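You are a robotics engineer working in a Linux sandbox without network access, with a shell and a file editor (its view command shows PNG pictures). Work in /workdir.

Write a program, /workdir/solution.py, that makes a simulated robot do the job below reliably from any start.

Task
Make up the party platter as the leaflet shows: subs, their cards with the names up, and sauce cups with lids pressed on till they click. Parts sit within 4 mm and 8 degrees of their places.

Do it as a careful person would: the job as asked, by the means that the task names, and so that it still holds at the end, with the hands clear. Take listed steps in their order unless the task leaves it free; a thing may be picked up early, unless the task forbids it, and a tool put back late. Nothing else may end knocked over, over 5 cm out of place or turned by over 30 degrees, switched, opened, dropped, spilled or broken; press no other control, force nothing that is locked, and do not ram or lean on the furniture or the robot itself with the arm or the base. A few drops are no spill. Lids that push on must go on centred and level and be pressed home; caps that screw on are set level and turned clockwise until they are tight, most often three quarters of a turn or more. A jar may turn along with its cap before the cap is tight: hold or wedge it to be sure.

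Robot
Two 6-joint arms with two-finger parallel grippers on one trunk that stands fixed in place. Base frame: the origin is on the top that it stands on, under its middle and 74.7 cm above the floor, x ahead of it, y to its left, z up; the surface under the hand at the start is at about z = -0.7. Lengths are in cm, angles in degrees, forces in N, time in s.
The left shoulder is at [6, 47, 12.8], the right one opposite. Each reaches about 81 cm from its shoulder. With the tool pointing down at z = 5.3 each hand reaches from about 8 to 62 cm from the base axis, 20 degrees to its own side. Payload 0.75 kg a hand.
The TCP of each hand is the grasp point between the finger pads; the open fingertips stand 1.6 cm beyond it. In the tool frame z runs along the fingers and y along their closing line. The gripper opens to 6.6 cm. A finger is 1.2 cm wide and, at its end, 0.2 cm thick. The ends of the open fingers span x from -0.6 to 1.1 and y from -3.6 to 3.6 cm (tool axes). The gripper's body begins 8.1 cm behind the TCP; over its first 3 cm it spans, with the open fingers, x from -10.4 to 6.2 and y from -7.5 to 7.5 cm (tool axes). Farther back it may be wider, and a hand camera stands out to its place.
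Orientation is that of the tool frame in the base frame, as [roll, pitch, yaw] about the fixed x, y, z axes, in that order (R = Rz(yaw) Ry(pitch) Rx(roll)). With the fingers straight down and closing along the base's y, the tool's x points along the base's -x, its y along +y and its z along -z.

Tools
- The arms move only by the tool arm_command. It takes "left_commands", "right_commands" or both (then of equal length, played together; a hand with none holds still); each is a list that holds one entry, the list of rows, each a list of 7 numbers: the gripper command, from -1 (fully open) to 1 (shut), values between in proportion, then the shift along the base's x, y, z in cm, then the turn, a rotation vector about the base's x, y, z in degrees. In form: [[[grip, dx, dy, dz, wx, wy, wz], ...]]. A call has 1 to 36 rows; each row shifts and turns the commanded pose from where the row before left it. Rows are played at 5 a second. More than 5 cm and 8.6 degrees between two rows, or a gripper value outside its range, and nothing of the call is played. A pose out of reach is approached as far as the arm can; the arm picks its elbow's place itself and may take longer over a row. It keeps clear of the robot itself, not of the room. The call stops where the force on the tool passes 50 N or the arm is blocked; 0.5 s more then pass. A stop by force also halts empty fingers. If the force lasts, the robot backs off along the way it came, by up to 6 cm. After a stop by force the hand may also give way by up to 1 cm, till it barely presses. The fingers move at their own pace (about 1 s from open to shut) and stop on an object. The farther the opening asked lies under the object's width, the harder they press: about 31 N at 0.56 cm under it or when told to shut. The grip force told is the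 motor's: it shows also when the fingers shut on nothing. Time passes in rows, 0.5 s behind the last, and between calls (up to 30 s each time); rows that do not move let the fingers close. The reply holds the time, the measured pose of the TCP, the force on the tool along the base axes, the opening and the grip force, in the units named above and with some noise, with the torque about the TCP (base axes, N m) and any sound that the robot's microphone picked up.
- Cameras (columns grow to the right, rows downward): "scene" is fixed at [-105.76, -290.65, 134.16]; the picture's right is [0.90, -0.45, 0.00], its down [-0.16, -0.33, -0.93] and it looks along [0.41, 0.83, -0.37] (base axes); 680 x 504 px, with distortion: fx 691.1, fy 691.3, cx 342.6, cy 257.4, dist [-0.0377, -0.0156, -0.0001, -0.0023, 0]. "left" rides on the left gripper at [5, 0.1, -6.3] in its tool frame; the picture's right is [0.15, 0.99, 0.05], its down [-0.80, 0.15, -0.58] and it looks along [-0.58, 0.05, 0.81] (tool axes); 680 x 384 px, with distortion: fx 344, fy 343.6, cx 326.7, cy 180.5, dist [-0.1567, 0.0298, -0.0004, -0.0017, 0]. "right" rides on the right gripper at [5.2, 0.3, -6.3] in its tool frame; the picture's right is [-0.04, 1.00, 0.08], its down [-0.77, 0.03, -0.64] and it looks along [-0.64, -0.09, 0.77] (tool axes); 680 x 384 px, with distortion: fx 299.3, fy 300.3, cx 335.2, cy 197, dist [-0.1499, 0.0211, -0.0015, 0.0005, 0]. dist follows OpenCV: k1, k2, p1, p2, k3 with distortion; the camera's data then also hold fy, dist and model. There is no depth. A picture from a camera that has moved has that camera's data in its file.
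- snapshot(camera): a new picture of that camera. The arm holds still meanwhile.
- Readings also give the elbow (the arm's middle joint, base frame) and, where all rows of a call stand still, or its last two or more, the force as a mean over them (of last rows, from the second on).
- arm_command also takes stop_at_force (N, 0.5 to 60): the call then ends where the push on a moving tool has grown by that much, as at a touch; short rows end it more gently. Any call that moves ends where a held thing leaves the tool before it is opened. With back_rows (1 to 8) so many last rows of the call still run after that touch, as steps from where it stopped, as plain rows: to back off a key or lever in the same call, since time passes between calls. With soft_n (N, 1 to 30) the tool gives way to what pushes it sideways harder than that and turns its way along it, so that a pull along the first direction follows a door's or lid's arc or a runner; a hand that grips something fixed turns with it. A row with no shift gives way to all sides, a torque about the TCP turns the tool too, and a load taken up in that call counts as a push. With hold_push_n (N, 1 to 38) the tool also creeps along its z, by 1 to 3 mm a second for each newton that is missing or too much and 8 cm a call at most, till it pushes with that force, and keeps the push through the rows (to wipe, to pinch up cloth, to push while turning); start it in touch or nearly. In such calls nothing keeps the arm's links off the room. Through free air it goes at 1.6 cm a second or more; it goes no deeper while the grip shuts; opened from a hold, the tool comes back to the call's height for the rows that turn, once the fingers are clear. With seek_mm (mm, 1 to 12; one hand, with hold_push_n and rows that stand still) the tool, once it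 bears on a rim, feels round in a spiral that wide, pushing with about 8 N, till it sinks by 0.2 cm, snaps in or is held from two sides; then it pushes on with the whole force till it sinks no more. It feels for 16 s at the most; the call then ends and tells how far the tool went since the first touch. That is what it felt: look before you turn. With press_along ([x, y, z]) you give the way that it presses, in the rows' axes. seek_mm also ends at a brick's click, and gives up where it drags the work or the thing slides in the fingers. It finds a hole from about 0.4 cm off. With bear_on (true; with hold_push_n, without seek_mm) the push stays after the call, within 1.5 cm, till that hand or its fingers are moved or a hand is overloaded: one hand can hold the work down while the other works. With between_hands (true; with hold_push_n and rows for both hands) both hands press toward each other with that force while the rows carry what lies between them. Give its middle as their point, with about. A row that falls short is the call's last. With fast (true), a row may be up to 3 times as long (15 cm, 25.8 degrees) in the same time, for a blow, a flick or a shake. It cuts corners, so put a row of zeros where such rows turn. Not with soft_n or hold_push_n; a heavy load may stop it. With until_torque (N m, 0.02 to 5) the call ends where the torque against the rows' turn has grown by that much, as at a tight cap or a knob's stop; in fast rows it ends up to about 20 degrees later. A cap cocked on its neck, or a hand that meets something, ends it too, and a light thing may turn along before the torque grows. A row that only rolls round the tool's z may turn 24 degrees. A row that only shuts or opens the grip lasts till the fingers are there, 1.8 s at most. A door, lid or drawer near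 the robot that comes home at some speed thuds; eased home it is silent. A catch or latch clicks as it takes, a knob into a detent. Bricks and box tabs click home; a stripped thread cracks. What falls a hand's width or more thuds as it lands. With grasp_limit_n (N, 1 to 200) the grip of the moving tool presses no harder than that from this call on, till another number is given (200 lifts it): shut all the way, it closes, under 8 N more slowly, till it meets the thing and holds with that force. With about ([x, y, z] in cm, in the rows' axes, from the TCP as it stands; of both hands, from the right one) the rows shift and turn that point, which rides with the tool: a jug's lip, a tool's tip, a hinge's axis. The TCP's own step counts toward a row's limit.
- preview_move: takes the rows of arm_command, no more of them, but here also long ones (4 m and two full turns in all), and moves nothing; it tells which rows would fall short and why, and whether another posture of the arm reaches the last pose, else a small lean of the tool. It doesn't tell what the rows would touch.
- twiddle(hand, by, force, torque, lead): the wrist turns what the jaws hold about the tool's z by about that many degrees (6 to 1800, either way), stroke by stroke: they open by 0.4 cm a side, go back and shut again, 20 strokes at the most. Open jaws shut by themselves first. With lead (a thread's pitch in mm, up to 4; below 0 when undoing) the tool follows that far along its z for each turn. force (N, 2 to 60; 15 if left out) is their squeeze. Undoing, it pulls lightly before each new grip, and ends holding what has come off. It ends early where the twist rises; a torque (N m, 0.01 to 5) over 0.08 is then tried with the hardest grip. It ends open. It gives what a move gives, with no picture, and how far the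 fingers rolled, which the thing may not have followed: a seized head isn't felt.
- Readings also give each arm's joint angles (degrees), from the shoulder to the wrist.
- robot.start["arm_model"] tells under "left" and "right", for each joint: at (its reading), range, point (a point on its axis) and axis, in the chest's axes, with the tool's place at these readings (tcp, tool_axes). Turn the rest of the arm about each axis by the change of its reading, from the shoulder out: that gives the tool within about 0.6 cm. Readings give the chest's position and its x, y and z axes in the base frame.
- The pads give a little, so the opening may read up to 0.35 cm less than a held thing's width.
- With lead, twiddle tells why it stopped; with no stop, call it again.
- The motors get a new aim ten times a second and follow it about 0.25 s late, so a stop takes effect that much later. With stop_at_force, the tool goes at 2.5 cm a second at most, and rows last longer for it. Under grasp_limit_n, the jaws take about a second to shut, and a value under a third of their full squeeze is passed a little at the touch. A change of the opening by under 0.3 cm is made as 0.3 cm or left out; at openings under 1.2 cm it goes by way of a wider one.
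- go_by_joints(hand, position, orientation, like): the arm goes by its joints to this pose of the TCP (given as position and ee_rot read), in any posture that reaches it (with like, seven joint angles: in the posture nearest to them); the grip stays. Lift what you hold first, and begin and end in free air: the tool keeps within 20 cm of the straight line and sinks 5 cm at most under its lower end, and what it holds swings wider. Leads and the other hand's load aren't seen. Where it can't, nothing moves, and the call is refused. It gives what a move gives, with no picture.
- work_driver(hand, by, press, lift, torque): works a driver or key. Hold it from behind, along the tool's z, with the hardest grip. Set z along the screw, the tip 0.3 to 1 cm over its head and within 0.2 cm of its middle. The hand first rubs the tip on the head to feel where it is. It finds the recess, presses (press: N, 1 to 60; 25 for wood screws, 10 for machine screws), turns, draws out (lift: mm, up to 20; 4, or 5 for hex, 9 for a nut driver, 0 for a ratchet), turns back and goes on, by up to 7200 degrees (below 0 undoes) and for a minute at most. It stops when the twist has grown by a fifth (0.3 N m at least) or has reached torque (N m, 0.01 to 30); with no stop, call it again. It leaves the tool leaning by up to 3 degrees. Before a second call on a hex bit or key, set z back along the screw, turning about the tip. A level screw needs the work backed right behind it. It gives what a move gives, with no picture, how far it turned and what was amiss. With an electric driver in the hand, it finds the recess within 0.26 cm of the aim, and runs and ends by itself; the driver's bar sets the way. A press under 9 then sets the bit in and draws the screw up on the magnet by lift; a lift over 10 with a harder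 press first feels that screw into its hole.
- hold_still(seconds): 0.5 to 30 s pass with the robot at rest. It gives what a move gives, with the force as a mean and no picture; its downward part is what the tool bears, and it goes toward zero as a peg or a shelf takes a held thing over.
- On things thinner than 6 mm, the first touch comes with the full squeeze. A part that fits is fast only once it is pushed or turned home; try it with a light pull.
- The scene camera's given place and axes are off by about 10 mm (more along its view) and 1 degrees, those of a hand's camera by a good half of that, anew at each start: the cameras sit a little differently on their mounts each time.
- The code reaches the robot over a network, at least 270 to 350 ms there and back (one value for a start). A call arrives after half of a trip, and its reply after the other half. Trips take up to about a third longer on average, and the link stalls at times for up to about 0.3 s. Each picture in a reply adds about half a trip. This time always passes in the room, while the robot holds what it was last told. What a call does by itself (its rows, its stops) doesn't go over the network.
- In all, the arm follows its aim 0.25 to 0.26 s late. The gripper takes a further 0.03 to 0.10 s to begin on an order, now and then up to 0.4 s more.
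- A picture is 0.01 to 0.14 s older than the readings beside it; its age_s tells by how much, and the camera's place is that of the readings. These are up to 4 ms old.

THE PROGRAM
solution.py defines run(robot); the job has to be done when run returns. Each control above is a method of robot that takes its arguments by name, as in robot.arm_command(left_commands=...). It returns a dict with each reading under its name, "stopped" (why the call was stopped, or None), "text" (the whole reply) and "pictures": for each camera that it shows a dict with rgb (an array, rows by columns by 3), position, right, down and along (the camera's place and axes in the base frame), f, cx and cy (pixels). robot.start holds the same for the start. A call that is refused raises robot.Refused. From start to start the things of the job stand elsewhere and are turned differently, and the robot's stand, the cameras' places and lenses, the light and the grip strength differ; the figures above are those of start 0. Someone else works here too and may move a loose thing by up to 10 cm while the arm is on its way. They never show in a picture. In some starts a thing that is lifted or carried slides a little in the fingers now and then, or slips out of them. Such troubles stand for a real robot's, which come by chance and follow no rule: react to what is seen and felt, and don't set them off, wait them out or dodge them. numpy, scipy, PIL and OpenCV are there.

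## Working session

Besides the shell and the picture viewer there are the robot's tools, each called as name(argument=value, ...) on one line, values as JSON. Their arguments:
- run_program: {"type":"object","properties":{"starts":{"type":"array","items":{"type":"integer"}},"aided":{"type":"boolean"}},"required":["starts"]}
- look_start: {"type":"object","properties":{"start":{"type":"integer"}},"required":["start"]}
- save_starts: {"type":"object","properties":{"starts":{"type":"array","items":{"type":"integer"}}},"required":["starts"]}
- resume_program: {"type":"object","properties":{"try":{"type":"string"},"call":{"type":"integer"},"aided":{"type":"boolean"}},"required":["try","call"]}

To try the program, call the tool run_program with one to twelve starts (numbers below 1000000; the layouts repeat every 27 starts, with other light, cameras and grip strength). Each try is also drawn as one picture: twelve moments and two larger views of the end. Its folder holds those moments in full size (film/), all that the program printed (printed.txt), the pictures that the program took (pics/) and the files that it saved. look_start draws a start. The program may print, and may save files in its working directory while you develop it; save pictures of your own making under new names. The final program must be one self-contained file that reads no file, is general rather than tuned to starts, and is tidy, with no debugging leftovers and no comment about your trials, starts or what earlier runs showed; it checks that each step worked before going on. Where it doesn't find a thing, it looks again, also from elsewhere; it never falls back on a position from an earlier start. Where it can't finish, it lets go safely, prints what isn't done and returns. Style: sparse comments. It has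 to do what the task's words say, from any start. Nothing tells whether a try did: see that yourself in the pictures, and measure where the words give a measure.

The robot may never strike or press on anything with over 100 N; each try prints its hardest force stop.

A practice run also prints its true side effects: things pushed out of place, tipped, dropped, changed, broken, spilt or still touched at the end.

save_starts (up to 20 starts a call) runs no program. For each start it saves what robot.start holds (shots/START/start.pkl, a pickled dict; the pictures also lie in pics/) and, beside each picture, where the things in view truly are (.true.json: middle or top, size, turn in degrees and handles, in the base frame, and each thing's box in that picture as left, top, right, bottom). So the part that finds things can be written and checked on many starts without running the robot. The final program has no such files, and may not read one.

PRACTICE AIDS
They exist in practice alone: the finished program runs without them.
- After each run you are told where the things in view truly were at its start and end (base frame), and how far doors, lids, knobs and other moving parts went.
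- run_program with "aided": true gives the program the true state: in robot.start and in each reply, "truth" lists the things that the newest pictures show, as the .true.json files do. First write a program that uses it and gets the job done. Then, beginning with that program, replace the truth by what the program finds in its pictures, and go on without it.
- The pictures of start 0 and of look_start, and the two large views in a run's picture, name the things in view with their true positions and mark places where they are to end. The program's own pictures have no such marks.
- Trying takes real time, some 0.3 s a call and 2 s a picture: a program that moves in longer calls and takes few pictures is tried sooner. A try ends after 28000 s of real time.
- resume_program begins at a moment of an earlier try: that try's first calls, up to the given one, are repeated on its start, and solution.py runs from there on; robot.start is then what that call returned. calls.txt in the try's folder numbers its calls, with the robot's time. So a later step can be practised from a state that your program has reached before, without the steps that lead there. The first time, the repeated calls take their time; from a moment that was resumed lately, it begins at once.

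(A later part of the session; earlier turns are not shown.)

```bash
cd /workdir && ls && ls src dev runs && cat src/a_geom.py src/b_vision.py
```

```text
dev
pics
runs
shots
solution.py
src
start0
dev:
cal.pkl
common.py
fg1.py
fg2.py
fits2.pkl
lay.py
mont.py
ov.py
pl1.py
pl2.py
pl3.py
pl4.py
t.py

runs:
002_start1
004_start0
005_start0
006_start0
006_start10
006_start13
006_start24
006_start3
006_start5
007_start0
007_start16

src:
a_geom.py
b_vision.py
c_arm.py
d_platter.py
x_exp1.py
x_exp2.py
x_survey.py
import itertools

import cv2
import numpy as np
from scipy import ndimage
from scipy.optimize import least_squares
from scipy.spatial.transform import Rotation

HANDS = ("left", "right")
UP = np.array([0.0, 0.0, 1.0])


# ---------------------------------------------------------------- geometry

def unit(v):
    v = np.asarray(v, float)
    return v / np.maximum(np.linalg.norm(v, axis=-1, keepdims=True), 1e-12)


def wrap(angle, period=360.0):
    return (angle + period / 2) % period - period / 2


def turn(vector):
    return cv2.Rodrigues(np.radians(np.asarray(vector, float)))[0]


def turn_of(R):
    return Rotation.from_matrix(R[:3, :3]).as_rotvec(degrees=True)


def rot_x(a):
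    c, s = np.cos(np.radians(a)), np.sin(np.radians(a))
    return np.array([[1, 0, 0], [0, c, -s], [0, s, c]])


def rot_y(a):
    c, s = np.cos(np.radians(a)), np.sin(np.radians(a))
    return np.array([[c, 0, s], [0, 1, 0], [-s, 0, c]])


def rot_z(a):
    c, s = np.cos(np.radians(a)), np.sin(np.radians(a))
    return np.array([[c, -s, 0], [s, c, 0], [0, 0, 1]])


def pose(p=(0, 0, 0), R=None):
    T = np.eye(4)
    T[:3, 3] = p
    if R is not None:
        T[:3, :3] = R[:3, :3]
    return T


def inv(T):
    return pose(-T[:3, :3].T @ T[:3, 3], T[:3, :3].T)


def apply(T, points):
    return np.asarray(points, float) @ T[:3, :3].T + T[:3, 3]


def nudge(v):
    return pose(v[:3], turn(v[3:6]))


def shifted(T, d):
    return pose(T[:3, 3] + d, T)


def difference(A, B):
    """Shift and turn, in base axes, that lead from pose B to pose A."""
    return np.r_[A[:3, 3] - B[:3, 3], turn_of(A[:3, :3] @ B[:3, :3].T)]


def moved(T, d):
    return pose(T[:3, 3] + d[:3], turn(d[3:]) @ T[:3, :3])


def bearing(v):
    return np.degrees(np.arctan2(v[1], v[0]))


def heading(a):
    return np.array([np.cos(np.radians(a)), np.sin(np.radians(a)), 0.0])


def angle_between(a, b):
    return np.degrees(np.arccos(np.clip(unit(a) @ unit(b), -1, 1)))


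def downward(yaw, pitch=0.0, roll=0.0):
    """Tool axes: fingers down, camera facing yaw, fingers swung ahead by pitch and to the left by roll."""
    return rot_z(yaw) @ rot_x(roll) @ rot_y(180 - pitch)


class Kinematics:
    """Waist, shoulder, elbow and a spherical wrist; both arms count their angles alike."""

    def __init__(self, model, chest):
        points = np.array(model["point"]) + chest
        self.shoulder = points[1]
        upper = points[3] - points[1]
        self.upper = np.linalg.norm(upper)
        self.fore = np.linalg.norm(points[5] - points[3])
        self.hand = np.linalg.norm(np.array(model["tcp"]) + chest - points[5])
        out = heading(bearing(points[5] - points[1]))
        self.crank = np.degrees(np.arctan2(upper @ out, upper[2])) - model["at"][1]
        self.limits = np.array(model["range"])[[0, 1, 3, 4, 5, 6]]

    def chain(self, q):
        """Tool pose, and a point and an axis for each joint."""
        R0 = rot_z(q[0])
        elbow = self.shoulder + (R0 @ rot_y(q[1] + self.crank))[:, 2] * self.upper
        R2 = R0 @ rot_y(q[1] + q[2])
        wrist = elbow + R2[:, 2] * self.fore
        R3 = R2 @ rot_z(q[3])
        R5 = R3 @ rot_y(q[4]) @ rot_z(q[5])
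        points = np.array([self.shoulder, self.shoulder, elbow, wrist, wrist, wrist])
        axes = np.array([UP, R0[:, 1], R0[:, 1], R2[:, 2], R3[:, 1], R5[:, 2]])
        return pose(wrist + R5[:, 2] * self.hand, R5), points, axes

    def forward(self, q):
        return self.chain(q)[0]

    def slack(self, T):
        return self.upper + self.fore - np.linalg.norm(T[:3, 3] - T[:3, 2] * self.hand - self.shoulder)

    def inverse(self, T):
        w = T[:3, 3] - T[:3, 2] * self.hand - self.shoulder
        d = np.linalg.norm(w)
        bend = np.arccos(np.clip((d * d - self.upper ** 2 - self.fore ** 2) / (2 * self.upper * self.fore), -1, 1))
        lean = np.arccos(w[2] / d) - np.arctan2(self.fore * np.sin(bend), self.upper + self.fore * np.cos(bend))
        q0, q1, q2 = bearing(w), np.degrees(lean) - self.crank, np.degrees(bend) + self.crank
        M = (rot_z(q0) @ rot_y(q1 + q2)).T @ T[:3, :3]
        q4 = np.degrees(np.arccos(np.clip(M[2, 2], -1, 1)))
        return np.array([q0, q1, q2, bearing(M[:, 2]), q4, bearing([-M[2, 0], M[2, 1]])])

    def reaches(self, T, slack=1.2, spare=5.0):
        if self.slack(T) < slack:
            return False
        q = self.inverse(T)
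        inside = np.all(q > self.limits[:, 0] + spare) and np.all(q < self.limits[:, 1] - spare)
        return bool(inside and q[2] < 160 and q[4] > 15 and abs(q[3]) < 100)


# ---------------------------------------------------------------- pictures and edges

def as_bytes(image):
    return np.clip(image + 0.5, 0, 255).astype(np.uint8)


class View:
    """One picture with its lens. T is the camera's pose, free marks what the hand doesn't hide."""

    def __init__(self, picture):
        self.rgb = np.ascontiguousarray(picture["rgb"])
        self.T = pose(picture["position"], Rotation.from_matrix(
            np.c_[picture["right"], picture["down"], picture["along"]]).as_matrix())
        self.f = np.array([picture["f"], picture.get("fy", picture["f"])])
        self.centre = np.array([picture["cx"], picture["cy"]])
        self.dist = np.array(picture.get("dist", np.zeros(5)), float)
        self.size = np.array(self.rgb.shape[1::-1])
        self.free = np.ones(self.rgb.shape[:2], np.uint8)
        grey = self.rgb.astype(np.float32).mean(2)
        self.grey = as_bytes(grey)
        self.grain = 1.5 * np.median(np.abs(grey - cv2.blur(grey, (3, 3)))[::3, ::3]) + 0.2
        self.layers = {}

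    def layer(self, make, *args):
        key = (make.__name__, args)
        if key not in self.layers:
            self.layers[key] = as_bytes(make(self.rgb.astype(np.float32), *args))
        return self.layers[key]

    def lens(self, P):
        """Pixels of points in the camera's axes."""
        z = np.maximum(P[..., 2], 0.05)
        x, y = P[..., 0] / z, P[..., 1] / z
        k1, k2, p1, p2, k3 = self.dist
        r2 = np.minimum(x * x + y * y, 5.0)
        g = 1 + r2 * (k1 + r2 * (k2 + r2 * k3))
        return np.stack([x * g + 2 * p1 * x * y + p2 * (r2 + 2 * x * x),
                         y * g + p1 * (r2 + 2 * y * y) + 2 * p2 * x * y], -1) * self.f + self.centre

    def project(self, points):
        return self.lens(apply(inv(self.T), points))

    def rays(self, pixels):
        K = np.array([[self.f[0], 0, self.centre[0]], [0, self.f[1], self.centre[1]], [0, 0, 1]])
        flat = cv2.undistortPointsIter(np.asarray(pixels, float).reshape(-1, 1, 2), K, self.dist, None, None,
                                       (cv2.TERM_CRITERIA_COUNT, 30, 0))[:, 0]
        return unit(np.c_[flat, np.ones(len(flat))]) @ self.T[:3, :3].T

    def on_level(self, pixels, z):
        d = self.rays(pixels)
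        return self.T[:3, 3] + d * ((z - self.T[2, 3]) / np.minimum(d[:, 2], -0.02))[:, None]

    def clear(self, P, margin=3):
        """Which points, in the camera's axes, are in the picture and not behind the hand."""
        px = self.lens(P)
        ok = (P[..., 2] > 0.42 * np.linalg.norm(P, axis=-1))
        ok &= np.all((px > margin) & (px < self.size - 1 - margin), -1)
        at = np.round(np.where(ok[..., None], px, 0)).astype(int)
        return ok & (self.free[at[..., 1], at[..., 0]] > 0)

    def sees(self, points, margin=3):
        return self.clear(apply(inv(self.T), points), margin)


def sample(image, px):
    px = np.asarray(px, np.float32)
    flat = px.reshape(len(px), -1, 2)
    out = cv2.remap(image, flat[..., 0], flat[..., 1], cv2.INTER_LINEAR, borderMode=cv2.BORDER_REPLICATE)
    return out.reshape(px.shape[:-1] + image.shape[2:]).astype(np.float32)


def blot(view, mask, P, grow=0, value=0):
    """Paints the outline of a convex body, given by corners in the camera's axes, into a mask."""
    P = P[P[:, 2] > 0.2]
    if len(P) < 3:
        return
    hull = P[cv2.convexHull((P[:, :2] / P[:, 2:]).astype(np.float32), returnPoints=False)[:, 0]]
    t = np.linspace(0, 1, 10, endpoint=False)[None, :, None]
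    rim = (hull[:, None] * (1 - t) + np.roll(hull, -1, 0)[:, None] * t).reshape(-1, 3)
    px = np.round(np.clip(view.lens(rim), -5000, 5000)).astype(np.int32)
    cv2.fillPoly(mask, [px], value)
    if grow:
        cv2.polylines(mask, [px], True, value, int(2 * grow))


class Edges:
    """Points on a model's edges with the edges' direction and a direction towards their brighter side."""

    def __init__(self, points, along, bright):
        self.points = np.asarray(points, float)
        self.along = np.broadcast_to(along, self.points.shape).astype(float)
        self.bright = np.broadcast_to(bright, self.points.shape).astype(float)

    def __len__(self):
        return len(self.points)

    def __getitem__(self, keep):
        return Edges(self.points[keep], self.along[keep], self.bright[keep])

    def scaled(self, factor):
        return Edges(self.points * factor, self.along, self.bright)

    def facing(self, eye):
        return np.sum(unit(eye - self.points) * self.bright, 1)

    def placed(self, T):
        return Edges(apply(T, self.points), self.along @ T[:3, :3].T, self.bright @ T[:3, :3].T)

    @staticmethod
    def join(parts):
        return Edges(*(np.vstack([getattr(p, name) for p in parts]) for name in ("points", "along", "bright")))

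    @staticmethod
    def line(a, b, bright, count, inset=0.06):
        a, b = np.array(a, float), np.array(b, float)
        return Edges(a + np.linspace(inset, 1 - inset, count)[:, None] * (b - a), unit(b - a), bright)

    @staticmethod
    def circle(centre, radius, count, sign=1):
        a = np.linspace(0, 2 * np.pi, count, endpoint=False)
        out = np.c_[np.cos(a), np.sin(a), 0 * a]
        return Edges(np.array(centre) + radius * out, np.cross(UP, out), sign * out)

    @staticmethod
    def rectangle(centre, half, density):
        (x, y, z), (a, b) = centre, half
        return Edges.join(
            [Edges.line((x - a, y + s * b, z), (x + a, y + s * b, z), (0, s, 0), int(density * a) + 1) for s in (1, -1)]
            + [Edges.line((x + s * a, y - b, z), (x + s * a, y + b, z), (s, 0, 0), int(density * b) + 1,
                          0.06 if b > 1 else 0.5) for s in (1, -1)])

    def pixels(self, view):
        """Pixels and unit normals, towards the brighter side, of edges in the camera's axes."""
        px = view.lens(self.points)
        t = unit(view.lens(self.points + 0.02 * self.along) - px)
        n = np.c_[-t[:, 1], t[:, 0]]
        side = np.sum(n * (view.lens(self.points + 0.02 * self.bright) - px), 1)
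        return px, n * np.where(side < 0, -1, 1)[:, None]


def edge_response(image, px, n, reach, ridge=False):
    """Strength of a step (or of a bright line) at each half pixel along the normals."""
    steps = np.arange(-2 * reach - 12, 2 * reach + 13) / 2
    t = np.c_[-n[:, 1], n[:, 0]]
    grid = px[:, None, None] + steps[None, :, None, None] * n[:, None, None] \
        + np.array([-2.0, -1.0, 0.0, 1.0, 2.0])[None, None, :, None] * t[:, None, None]
    profile = sample(image, grid).mean(2)
    if ridge:
        smooth = ndimage.gaussian_filter1d(profile, 1.6, axis=1)
        sides = [smooth - np.roll(ndimage.minimum_filter1d(smooth, 9, axis=1), k, 1) for k in (7, -7)]
        response = np.minimum(-12 * ndimage.gaussian_filter1d(profile, 2.6, axis=1, order=2), np.minimum(*sides))
    else:
        response = 6 * ndimage.gaussian_filter1d(profile, 1.6, axis=1, order=1)
    return steps[11:-11], response[:, 11:-11]


def find_edges(image, px, n, reach, least, ridge=False):
    """Offsets along the normals of the likeliest edges, and their weights (0 where there is none)."""
    steps, g = edge_response(image, px, n, reach, ridge)
    mid = g[:, 1:-1]
    peak = (mid >= g[:, :-2]) & (mid > g[:, 2:]) & (mid > least)
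    score = np.where(peak, np.sqrt(np.abs(mid)) * np.exp(-0.8 * (steps[1:-1] / reach) ** 2), 0)
    k = score.argmax(1) + 1
    rows = np.arange(len(px))
    a, b, c = g[rows, k - 1], g[rows, k], g[rows, k + 1]
    offset = steps[k] + 0.25 * (a - c) / np.minimum(a - 2 * b + c, -1e-6)
    found = score.max(1) > 0
    return np.where(found, offset, 0), np.where(found, np.minimum(1, b / (4 * least)), 0)


class Fit:
    """A model's pose in the camera's axes, with what speaks for it."""

    def __init__(self, T):
        self.T = T
        self.tried = self.hits = 0
        self.information = np.zeros((6, 6))
        self.points, self.px, self.normals = np.zeros((0, 3)), np.zeros((0, 2)), np.zeros((0, 2))

    @property
    def share(self):
        return self.hits / max(self.tried, 1)


def slopes(view, T, points, normals):
    """How far model points move along their normals in the picture for each nudge of the model's pose."""
    P = apply(T, points)
    px = view.lens(P)
    g = np.stack([np.sum((view.lens(P + 1e-3 * T[:3, k]) - px) * normals, 1) / 1e-3 for k in range(3)], 1)
    return px, np.c_[g, np.radians(np.cross(points, g))]


def fit_edges(view, model, T, spread, reaches, start=None):
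    """Pulls a model onto the picture. model(eye) lists (edges, image, least strength, ridge) as seen from eye."""
    fit = Fit(T if start is None else start)
    prior = np.linalg.inv(spread) if np.ndim(spread) == 2 else np.diag(1 / np.square(spread))
    for reach in reaches:
        found, fit.tried, fit.hits = [], 0, 0
        for edges, image, least, ridge in model(inv(fit.T)[:3, 3]):
            edges = edges[view.clear(apply(fit.T, edges.points))]
            if len(edges):
                px, n = edges.placed(fit.T).pixels(view)
                offset, weight = find_edges(image, px, n, reach, least, ridge)
                found.append(np.c_[edges.points, px + offset[:, None] * n, n, weight][weight > 0])
                fit.tried += len(edges)
        if sum(map(len, found)) < 6:
            return fit
        found = np.vstack(found)
        points, target, n, weight = found[:, :3], found[:, 3:5], found[:, 5:7], found[:, 7]
        for width in (0.6, 0.35, 0.2, 0.15):
            px, J = slopes(view, fit.T, points, n)
            miss = np.sum((target - px) * n, 1)
            scale = max(width * reach, 0.6)
            w = weight / (1 + (miss / scale) ** 2) ** 2 / scale ** 2
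            fit.information = J.T @ (J * w[:, None])
            gone = inv(T) @ fit.T
            pull = prior @ np.r_[gone[:3, 3], turn_of(gone)]
            fit.T = fit.T @ nudge(np.linalg.solve(fit.information + prior, J.T @ (w * miss) - pull))
        good = np.abs(miss) < max(1.2, 0.2 * reach)
        fit.points, fit.px, fit.normals, fit.hits = points[good], target[good], n[good], int(good.sum())
    return fit
```

```bash
cd /workdir && cat src/c_arm.py src/d_platter.py
```

```text
# ---------------------------------------------------------------- arms

OPEN = 6.6
TIP = np.array([0.35, 0.0, 1.6])
# Cross-sections of a finger: z, least and greatest x, and inner and outer face beyond half the opening.
FINGER = [(1.61, -0.14, 0.86, 0.0, 0.17), (-2.5, -1.6, 1.66, 0.4, 2.02), (-3.1, -1.8, 1.8, 0.45, 3.1),
          (-4.0, -2.13, 2.0, 0.55, 3.75), (-5.5, -2.7, 2.2, 0.7, 3.9), (-8.1, -2.9, 2.2, 0.9, 4.2)]


def finger_bodies(width):
    for side in (1, -1):
        rings = [[(x, side * (y + width / 2), z) for x in (x0, x1) for y in (y0, y1)] for z, x0, x1, y0, y1 in FINGER]
        for a, b in zip(rings, rings[1:]):
            yield np.array(a + b)


def finger_edges(width):
    parts = []
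    for side in (1, -1):
        for a, b, bright, count in (((0.855, 0.165, 1.6), (1.565, 1.79, -2.0), (1, 1, 1), 20),
                                    ((0.7, 0.0, 1.61), (0.0, 0.0, 1.61), (0, -1, 1), 5),
                                    ((-0.14, -0.005, 1.6), (-2.13, 0.545, -4.0), (0, -1, 0), 20)):
            ends = (np.array([a, b]) + [0, width / 2, 0]) * [1, side, 1]
            parts.append(Edges.line(*ends, np.array(bright) * [1, side, 1], count))
    return Edges.join(parts)


class Blocked(Exception):
    pass


class Arm:
    """Moves one arm in true coordinates, making up for its joint errors and its friction."""

    # Spread of the joint offsets, the base's shift and tilt, and the camera's shift and turn.
    SPREAD = np.array([1.5, 0.8, 0.8, 3, 2, 3] + [0.6, 0.4, 0.3, 0.4, 0.4] + [0.6] * 3 + [0.5] * 3)
    JOINTS = [0, 1, 3, 4, 5, 6]

    def __init__(self, robot, name):
        self.robot, self.name = robot, name
        start = robot.start
        model, chest = start["arm_model"][name], np.array(start["chest position"])
        self.kin = Kinematics(model, chest)
        self.side = np.sign(self.kin.shoulder[1])
        tool = pose(np.array(model["tcp"]) + chest, Rotation.from_matrix(np.array(model["tool_axes"]).T).as_matrix())
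        self.signs = np.sign(np.sum(self.kin.chain(self.kin.inverse(tool))[2] * np.array(model["axis"])[self.JOINTS], 1))
        picture = start["pictures"].get(name) or robot.snapshot(camera=name)["pictures"][name]
        self.given_mount = inv(tool) @ View(picture).T
        self.set_errors(np.zeros(len(self.SPREAD)))
        self.read(start)
        self.aim = self.q.copy()
        self.asked = self.width
        self.drag = np.array([0.28, 0.28, 0.55, 0.7, 0.15, 0.4])
        self.doubt = np.tile(np.diag([0.5, 0.04]), (6, 1, 1))
        self.load = None

    def set_errors(self, errors):
        self.errors = errors
        about = pose(self.kin.shoulder)
        self.base = about @ nudge([*errors[6:11], 0]) @ inv(about)
        self.mount = self.given_mount @ nudge(errors[11:])

    def true(self, q):
        return self.base @ self.kin.forward(q + self.errors[:6])

    def motor(self, T):
        return self.kin.inverse(inv(self.base) @ T) - self.errors[:6]

    def reaches(self, T, slack=0.7):
        return self.kin.reaches(inv(self.base) @ T, slack, 7.0)

    def drawn_in(self, T, slack=0.9):
        """The pose, moved level towards the shoulder as far as needed to be in reach."""
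        w = T[:3, 3] - T[:3, 2] * self.kin.hand - apply(self.base, self.kin.shoulder)
        most = np.sqrt(max((self.kin.upper + self.kin.fore - slack) ** 2 - w[2] ** 2, 100))
        return shifted(T, -heading(bearing(w)) * max(np.hypot(*w[:2]) - most, 0))

    @property
    def T(self):
        return self.true(self.q)

    def read(self, reply):
        self.reply = reply
        q = self.signs * np.array(reply[self.name + "_joint angles"])[self.JOINTS]
        T, points, axes = self.kin.chain(q)
        J = np.radians(np.cross(axes, T[:3, 3] - points)).T
        miss = np.array(reply[self.name + "_position"]) - T[:3, 3]
        self.q = q + J.T @ np.linalg.solve(J @ J.T + 0.15 * np.eye(3), miss)
        self.width = reply[self.name + "_gripper_width"]
        self.force = np.array(reply[self.name + "_ft_force"])

    def send(self, steps, **options):
        grip = float(np.clip(1 - 2 * self.asked / OPEN, -1, 1))
        rows = [[grip, *map(float, step)] for step in steps]
        self.read(self.robot.arm_command(**{self.name + "_commands": [rows]}, **options))
        return not self.reply["stopped"] and "out of reach" not in self.reply["text"]

    def lose_aim(self):
        self.aim = self.q.copy()
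        self.doubt[:, 0, 0] += 1.0

    def follow(self, path, rest=1, free=True, **options):
        """Plays poses one a row. Each joint is led by its drag, which free moves keep measuring."""
        q, aim, way, run = self.q, self.aim, np.zeros(6), np.zeros(6)
        last, steps = self.kin.forward(aim), []
        for T in path:
            goal = self.motor(T)
            go = np.abs(goal - q) > 0.03
            run = np.where(go & (np.sign(goal - q) != way), 0, run) + go * np.abs(goal - q)
            way = np.where(go, np.sign(goal - q), way)
            q = np.where(go, goal, q)
            aim = np.where(go, goal + way * self.drag, aim)
            now = self.kin.forward(aim)
            step = difference(now, last)
            pieces = int(max(np.linalg.norm(step[:3]) / 4.95, np.linalg.norm(step[3:]) / 8.5)) + 1
            steps += [step / pieces] * pieces
            last = now
        steps += [np.zeros(6)] * rest
        for k in range(0, len(steps), 36):
            if not self.send(steps[k:k + 36], **options):
                self.lose_aim()
                raise Blocked(self.reply["stopped"] or "out of reach")
        self.aim = aim
        if free:
            self.learn_drag(way * (run > 0.25))

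    def learn_drag(self, way):
        for j in np.flatnonzero(way):
            self.doubt[j] += np.diag([0.004, 0.0005])
            h = np.array([1, -way[j]])
            gain = self.doubt[j] @ h / (h @ self.doubt[j] @ h + 0.002)
            change = gain * (self.q[j] - self.aim[j] + way[j] * self.drag[j])
            self.aim[j] += change[0]
            self.drag[j] = np.clip(self.drag[j] + change[1], 0.02, 2.0)
            self.doubt[j] -= np.outer(gain, h @ self.doubt[j])

    def line(self, A, B, step=3.0):
        d = difference(B, A)
        count = int(max(np.linalg.norm(d[:3]) / step, np.linalg.norm(d[3:]) / 7)) + 1
        return [moved(A, d * k / count) for k in range(1, count + 1)]

    def arc(self, A, B, step=4.2):
        """A way on which the wrist swings round the shoulder while the tool turns about the vertical."""
        qa, qb = self.motor(A), self.motor(B)
        about = (qb[0] - qa[0]) - (qb[5] - qa[5])
        M = B[:3, :3] @ A[:3, :3].T
        yaw = about + wrap(bearing([M[0, 0] + M[1, 1], M[1, 0] - M[0, 1]]) - about)
        lean = turn_of(rot_z(-yaw) @ M)
        wrists = [T[:3, 3] - T[:3, 2] * self.kin.hand - self.kin.shoulder for T in (A, B)]
        a, b = (np.array([bearing(w), np.hypot(*w[:2]), w[2]]) for w in wrists)

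        def at(t):
            swing, out, up = a + t * (b - a)
            R = rot_z(t * yaw) @ turn(t * lean) @ A[:3, :3]
            return pose(self.kin.shoulder + heading(swing) * out + up * UP + R[:, 2] * self.kin.hand, R)

        probe = [at(t) for t in np.linspace(0, 1, 9)]
        d = np.array([difference(n, p) for p, n in zip(probe, probe[1:])])
        count = int(8 * max(np.linalg.norm(d[:, :3], axis=1).max() / step, np.linalg.norm(d[:, 3:], axis=1).max() / 7.8)) + 1
        return [at(k / count) for k in range(1, count + 1)]

    def glide(self, T, step=3.0, **options):
        self.follow(self.line(self.T, T, step), **options)

    def settle(self, T, within=0.06, tries=3):
        for _ in range(tries):
            d = difference(T, self.T)
            if np.linalg.norm(d[:3] * [1, 1, 0.5]) < within and np.linalg.norm(d[3:]) < 8 * within:
                break
            self.follow([T], rest=2)

    def jaws(self, width, force=None):
        self.asked = width
        self.send([np.zeros(6)], **({"grasp_limit_n": force} if force else {}))

    def look(self):
        view = View(self.robot.snapshot(camera=self.name)["pictures"][self.name])
        view.hand, view.width = self.name, self.width
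        view.q = self.kin.inverse(view.T @ inv(self.given_mount))
        return self.locate(view)

    def locate(self, view):
        view.tool = self.true(view.q)
        view.T = view.tool @ self.mount
        view.free = np.ones_like(view.free)
        for body in finger_bodies(view.width):
            blot(view, view.free, apply(inv(self.mount), body), 5)
        return view

    def spot(self, swing, out, z, yaw=0.0, pitch=-12.0):
        """A pose given round the shoulder; swing and yaw count towards the other arm."""
        return pose(self.kin.shoulder * [1, 1, 0] + heading(-self.side * swing) * out + z * UP,
                    downward(-self.side * (swing + yaw), pitch))

    def aimed_at(self, point, distance, R):
        """The pose with axes R that has the point in view just beyond the fingertips."""
        eye = self.mount[:3, 3]
        return pose(point - R @ (eye + distance * unit(np.array([1.6, 0, 1.6]) - eye)), R)


# ---------------------------------------------------------------- platter and calibration

class Platter:
    """Its frame lies in the middle of its top, with y towards the card slots. Sizes are for scale 1."""

    HALF, HEIGHT, DEPTH = (16.0, 12.63), 1.78, 1.265
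    POCKETS = [[(x, y, 0) for y in (6.093, -1.265)] for x in (-10.32, 0, 10.32)]
    SLOTS = [(x, 11.167, 0) for x in (-10.32, 0, 10.32)]
    WELLS = [(7.79 * k, -8.948, 0) for k in (-1.5, -0.5, 0.5, 1.5)]
    RIM = Edges.rectangle((0, 0, 0), HALF, 2.5)
    FOOT = Edges.rectangle((0, 0, -HEIGHT), HALF, 2.5)
    HOLLOWS = Edges.join([Edges.rectangle(c, (4.584, 3.005), 2.5) for c in sum(POCKETS, [])]
                         + [Edges.circle(c, 2.577, 24) for c in WELLS])
    SLITS = Edges.join([Edges.rectangle(c, (3.25, 0.172), 2.5) for c in SLOTS])

    def __init__(self, T, scale):
        self.T, self.scale = T, scale

    def outline(self, view):
        rim, foot = self.RIM.scaled(self.scale), self.FOOT.scaled(self.scale)
        return lambda eye: [(Edges.join([rim[rim.facing(eye) < 0], foot[foot.facing(eye) > 0]]),
                             view.layer(not_black), 12, False)]

    def model(self, view):
        rim, hollows, slits = (e.scaled(self.scale) for e in (self.RIM, self.HOLLOWS, self.SLITS))
        return lambda eye: [(Edges.join([rim[rim.facing(eye) < 0], hollows[hollows.facing(eye) < -0.12], slits]),
                             view.grey, 1 + 1.5 * view.grain, False)]

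    def lock(self, view, guess, spread=(2, 2, 1.5, 3, 3, 5), tries=8):
        """Fits the platter in a view from a rough guess of its pose."""
        T = inv(view.T) @ guess
        best = fit_edges(view, self.model(view), T, spread, (14, 9, 6, 4, 3))
        random = np.random.default_rng(0)
        for k in range(tries):
            if best.share > 0.9:
                break
            start = T @ nudge(random.normal(size=6) * spread * min(0.1 * k, 0.5))
            start = fit_edges(view, self.outline(view), T, spread, (35, 22, 14, 8), start).T
            fit = fit_edges(view, self.model(view), T, spread, (12, 8, 5, 3, 3), start)
            best = max(best, fit, key=lambda f: f.hits * f.share)
        return best


def not_black(rgb):
    return np.minimum(2 * rgb.max(2) - rgb.min(2), 170)


def level_grid(x, y, z, pitch):
    X, Y = np.meshgrid(np.arange(*x, pitch), np.arange(*y, pitch), indexing="ij")
    return np.stack([X, Y, np.full_like(X, z)], -1)


def search_platter(view, scale, top):
    """Looks for a black oblong on the table and fits the platter to it, each way round."""
    pitch = 0.6
    grid = level_grid((0, 80), (-60, 60), top, pitch)
    seen = view.sees(grid)
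    tone = sample(view.layer(not_black), view.project(grid))
    black = (seen * np.clip((135 - tone) / 25, -1, 1)).astype(np.float32)
    around = level_grid((-23.4, 23.5), (-23.4, 23.5), 0, pitch)
    guesses = []
    for yaw in range(0, 180, 6):
        beyond = (np.abs(around @ rot_z(yaw))[..., :2] - np.multiply(Platter.HALF, scale)).max(2)
        score = cv2.filter2D(black, -1, np.where(beyond < 0, 1.0, -1.5 * (beyond < 3)), borderType=cv2.BORDER_CONSTANT)
        guesses.append((score.max(), yaw, grid[np.unravel_index(score.argmax(), score.shape)]))
    _, yaw, centre = max(guesses, key=lambda g: g[0])
    platter, best = Platter(None, scale), Fit(None)
    for extra in (0, 180, 90, 270):
        fit = platter.lock(view, pose(centre, rot_z(yaw + extra)), (3, 3, 3, 4, 4, 8), 4)
        best = max(best, fit, key=lambda f: f.share * (f.hits > 120))
        if best.share > 0.93:
            break
    return best


def measure_mount(arm, views):
    """Fits of the fingers in the given views; they tie the camera to the fingertips."""
    shifts = np.array(list(itertools.product(np.arange(-1.6, 1.61, 0.16), repeat=3)))
    score = 0
    for view in views:
        edges = finger_edges(view.width)[::3].placed(inv(arm.given_mount))
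        n = edges.pixels(view)[1]
        px = view.lens(edges.points + shifts[:, None])
        image = view.layer(not_black)
        score = score + sum(sample(image, px + d * n) - sample(image, px - d * n) for d in (3, 7)).sum(1)
    start = pose(shifts[score.argmax()]) @ inv(arm.given_mount)
    fits = []
    for view in views:
        view.free = np.ones_like(view.free)
        fit = fit_edges(view, lambda eye: [(finger_edges(view.width), view.grey, 8, False)],
                        start, (0.3, 0.3, 0.3, 1, 1, 1), (10, 6, 4, 3))
        if fit.share > 0.6:
            fits.append(fit)
    return fits


def twists(frame, points, axes):
    """Nudges of a frame for a degree about each of the axes through the points."""
    return np.c_[np.radians(np.cross(axes, frame[:3, 3] - points)) @ frame[:3, :3], axes @ frame[:3, :3]].T


def slides(frame, axes):
    return np.c_[axes @ frame[:3, :3], 0 * axes].T


def calibrate(arms, platter, sights, fingers):
    """Solves for both arms' errors and the platter's pose and scale. Returns each sight's misfit."""
    n = len(Arm.SPREAD)
    spread = np.r_[Arm.SPREAD, Arm.SPREAD, 1e3, 1e3, 0.6, 1e3, 0.06]
    for _ in range(5):
        now = np.r_[arms[0].errors, arms[1].errors, 0, 0, platter.T[2, 3] - 1.2, 0, platter.scale - 0.96]
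        H, g, misfits = np.diag(spread ** -2), -now * spread ** -2, []

        def add(fit, seen, expected, J, factor=1.0):
            gone = inv(seen) @ expected
            miss = np.r_[gone[:3, 3], turn_of(gone)]
            W = np.linalg.inv(np.linalg.inv(fit.information * factor + 1e-6 * np.eye(6))
                              + np.diag([0.02] * 3 + [0.04] * 3) ** 2)
            misfit = miss @ W @ miss
            W /= 1 + misfit / 25
            H[:] += J.T @ W @ J
            g[:] -= J.T @ W @ miss
            return misfit

        for k, arm in enumerate(arms):
            for fit in fingers[arm.name]:
                J, axes = np.zeros((6, len(g))), arm.mount[:3, :3].T
                J[:, k * n + 11:k * n + n] = -np.c_[slides(pose(), axes), twists(pose(), arm.mount[:3, 3], axes)]
                add(fit, fit.T, inv(arm.mount), J, 0.05)
        for view, fit, scale in sights:
            k = HANDS.index(view.hand)
            arm, P = arms[k], platter.T
            tool, points, axes = arm.kin.chain(view.q + arm.errors[:6])
            camera = arm.base @ tool @ arm.mount
            J = np.zeros((6, len(g)))
            J[:, k * n:k * n + n] = -np.c_[
                twists(P, apply(arm.base, points), axes @ arm.base[:3, :3].T), slides(P, np.eye(3)),
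                twists(P, arm.kin.shoulder, np.eye(3)[:2]), slides(P, camera[:3, :3].T),
                twists(P, camera[:3, 3], camera[:3, :3].T)]
            J[:, -5:-1] = np.eye(6)[:, [0, 1, 2, 5]]
            J[:3, -1] = inv(fit.T)[:3, 3] / scale
            misfits.append(add(fit, pose(fit.T[:3, 3] * platter.scale / scale, fit.T), inv(camera) @ P, J, 0.1))
        step = np.linalg.solve(H, g)
        for k, arm in enumerate(arms):
            arm.set_errors(arm.errors + step[k * n:k * n + n])
        platter.T = platter.T @ nudge([*step[-5:-2], 0, 0, step[-2]])
        platter.scale += step[-1]
    return misfits
```

```bash
cd /workdir && cat src/x_survey.py dev/common.py dev/mont.py dev/lay.py
```

```text
class Job:
    def __init__(self, robot):
        self.arms = [Arm(robot, name) for name in HANDS]
        self.views = []
        self.platter = None

    def look_from(self, arm, T):
        arm.follow(arm.arc(arm.T, T))
        self.views.append(arm.look())
        return self.views[-1]

    def get_bearings(self):
        fingers, sights = {name: [] for name in HANDS}, []
        for arm in self.arms:
            arm.glide(arm.drawn_in(shifted(arm.T, max(24 - arm.T[2, 3], 0) * UP)))
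            for width, swing in ((2.5, 5), (4.5, -10), (OPEN, -25)):
                arm.asked = width
                self.look_from(arm, arm.spot(swing, 28, 27, 20))
            fingers[arm.name] = measure_mount(arm, self.views[-3:])
            print(arm.name, 'fingers', [(f.hits, round(f.share, 2)) for f in fingers[arm.name]])
        platter = Platter(pose((38, 0, 1.2)), 0.96)
        calibrate(self.arms, platter, sights, fingers)

        def note(view, fit):
            print(view.hand, fit.hits, round(fit.share, 2), end=' ')
            if fit.hits > 100 and fit.share > 0.85:
                if not sights:
                    T = view.T @ fit.T
                    platter.T = pose(T[:3, 3], rot_z(bearing(T[:3, 0])))
                sights.append((view, fit, platter.scale))
                print(np.round(calibrate(self.arms, platter, sights, fingers))[-3:], round(platter.scale, 4), end='')
            print()

        for arm in self.arms:
            first = len(self.views)
            for swing, out, z in ((-15, 42, 24), (10, 42, 24), (20, 28, 29), (32, 42, 24), (50, 28, 29),
                                  (55, 42, 24), (75, 28, 29), (95, 28, 26), (80, 42, 24)):
                self.look_from(arm, arm.spot(swing, out, z))
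            for k in (4, 5, 3, 6, 8, 2):
                view = arm.locate(self.views[first + k])
                if any(v.hand == arm.name for v, _, _ in sights):
                    note(view, platter.lock(view, platter.T, tries=3))
                else:
                    note(view, search_platter(view, platter.scale, platter.T[2, 3]))
            centre = platter.T[:3, 3]
            towards = bearing(centre - arm.kin.shoulder)
            for yaw, pitch, roll, distance in ((-85, 0, 15, 24), (-45, 20, -10, 21), (-10, -8, 20, 27), (0, 25, 0, 26),
                                               (15, 0, -20, 20), (50, 15, 10, 25), (90, -5, -15, 21), (130, -15, -10, 24)):
                T = arm.drawn_in(arm.aimed_at(centre, distance, downward(towards - arm.side * yaw, pitch, -arm.side * roll)), 2.5)
                if arm.reaches(T):
                    view = self.look_from(arm, T)
                    note(view, platter.lock(view, platter.T))
                else:
                    print('no reach', yaw, arm.motor(T))
            T = arm.drawn_in(pose([centre[0] + 4, centre[1] + arm.side * 5, 20], downward(0, 22)), 2)
            self.look_from(arm, T)
            arm.follow(arm.arc(arm.T, arm.spot(-25, 28, 27, 20)))
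        self.platter = platter
        print(np.round(calibrate(self.arms, platter, sights, fingers)))
        for view in self.views:
            self.arms[HANDS.index(view.hand)].locate(view)


import pickle, time
def run(robot):
    np.set_printoptions(precision=2, suppress=True, linewidth=200)
    truth = {}
    moves = []
    class Spy:
        start = robot.start
        def __getattr__(s, n):
            def f(**k):
                r = getattr(robot, n)(**k)
                for t in r.get('truth') or []: truth[t['name'], tuple(t['centre'])] = t
                if r['stopped']: print('STOP', r['text'])
                return r
            return f
    old = Arm.follow
    def follow(self, path, *a, **k):
        q0 = self.q.copy(); d0 = self.drag.copy()
        old(self, path, *a, **k)
        moves.append((self.name, q0, self.motor(path[-1]), self.q.copy(), self.aim.copy(), d0, difference(self.T, path[-1])))
    Arm.follow = follow
    job = Job(Spy())
    try:
        job.get_bearings()
        print(job.platter.T[:3, 3], bearing(job.platter.T[:3, 0]), job.platter.scale * 32, robot.start['truth'][0])
        for a in job.arms: print(a.errors, a.drag)
        print('move err', np.abs([m[-1] for m in moves]).mean(0), 'cpu', time.process_time())
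    finally:
        pickle.dump(dict(views=[{k: v for k, v in v.__dict__.items() if k not in ('layers', 'grey')} for v in job.views], truth=list(truth.values()), moves=moves,
                     platter=job.platter and (job.platter.T, job.platter.scale), errors=[a.errors for a in job.arms], start=robot.start), open('log.pkl', 'wb'))
import sys, pickle, glob, json, os
sys.path.insert(0,'/workdir/dev')
from mont import mont
for _f in sorted(glob.glob('/workdir/src/[a-w]_*.py')):
    exec(compile(open(_f).read(),_f,'exec'))
np.set_printoptions(precision=2,suppress=True,linewidth=200)
def load(run):
    L=pickle.load(open(f'/workdir/runs/{run}/log.pkl','rb'))
    return L
def bgr(rgb): return np.ascontiguousarray(rgb[...,::-1])
def Tcam(c): return pose(c['position'],Rotation.from_matrix(np.c_[c['right'],c['down'],c['along']]).as_matrix())
def Tread(r,h): return pose(r[h+'_position'],Rotation.from_euler('xyz',r[h+'_ee_rot'],degrees=True).as_matrix())
def proj(c,T,P):
    Q=apply(inv(T),P); x=Q[...,0]/Q[...,2]; y=Q[...,1]/Q[...,2]
    k1,k2,p1,p2,k3=c['dist']; r2=x*x+y*y; g=1+k1*r2+k2*r2*r2
    return np.stack([(x*g+2*p1*x*y+p2*(r2+2*x*x))*c['f']+c['cx'],(y*g+p1*(r2+2*y*y)+2*p2*x*y)*c['fy']+c['cy']],-1)
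import cv2, numpy as np, sys
def mont(ims, cols, out, scale=1.0, labels=None):
    h=max(i.shape[0] for i in ims); w=max(i.shape[1] for i in ims)
    rows=(len(ims)+cols-1)//cols
    M=np.zeros((rows*h,cols*w,3),np.uint8)
    for k,i in enumerate(ims):
        i=i.copy()
        if labels: cv2.putText(i,str(labels[k]),(5,20),0,0.7,(0,255,255),2)
        M[k//cols*h:k//cols*h+i.shape[0],k%cols*w:k%cols*w+i.shape[1]]=i
    if scale!=1: M=cv2.resize(M,None,fx=scale,fy=scale,interpolation=cv2.INTER_AREA if scale<1 else cv2.INTER_CUBIC)
    cv2.imwrite(out,M)
if __name__=='__main__':
    out=sys.argv[1]; cols=int(sys.argv[2]); sc=float(sys.argv[3])
    fs=sys.argv[4:]
    import os
    mont([cv2.imread(f) for f in fs],cols,out,sc,[os.path.basename(f)[:-4] if 'shots' not in f else f.split('/')[1] for f in fs])
import json,glob,numpy as np,cv2,os,sys
sys.path.insert(0,'/workdir/dev')
from mont import mont
def things(s):
    T={}
    for c in ('scene','left','right'):
        for t in json.load(open(f'/workdir/shots/{s}/pics/000_{c}.true.json'))['things']:
            T[(t['name'],tuple(t['centre']))]=t
    return list(T.values())
col={'ham':(0,0,255),'turkey':(255,0,0),'veggie':(0,160,0),'marinara':(0,0,255),'garlic':(150,150,150),'pesto':(0,160,0),'honey':(0,200,230),'sauce':(0,0,0),'party':(0,0,0)}
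def draw(T,k=3.3):
    im=np.full((int(85*k),int(150*k),3),255,np.uint8)
    P=lambda x,y:(int((75-y)*k),int((80-x)*k))
    for y in (47,-47):
        cv2.circle(im,P(6,y),int(59*k),(200,200,200),1); cv2.circle(im,P(6,y),int(69*k),(230,200,200),1); cv2.circle(im,P(6,y),int(6*k),(100,100,100),-1)
    cv2.circle(im,P(0,0),5,(100,100,100),-1)
    for t in T:
        c=col.get(t['name'].split()[0],(128,0,128)); x,y,_=t['centre']
        if t['name'].split()[-1] in('cup','lid'):
            cv2.circle(im,P(x,y),int(t['size'][0]/2*k),c,-1 if 'cup' in t['name'] else 1)
        else:
            a=np.radians(t['yaw']); u=np.array([np.cos(a),np.sin(a)]); v=np.array([-u[1],u[0]])
            q=[np.array([x,y])+i*u*t['size'][0]/2+j*v*t['size'][1]/2 for i,j in((1,1),(1,-1),(-1,-1),(-1,1))]
            cv2.polylines(im,[np.array([P(*p) for p in q])],True,c,1)
            if 'platter' in t['name']: cv2.line(im,P(*q[0]),P(*q[3]),(0,0,0),3)
            if t['tilt']>2: cv2.putText(im,str(t['tilt']),P(x,y+2),0,0.4,(0,0,0),1)
    return im
if __name__=='__main__':
    mont([draw(things(s)) for s in range(27)],4,'/tmp/m.png',1,list(range(27)))
```

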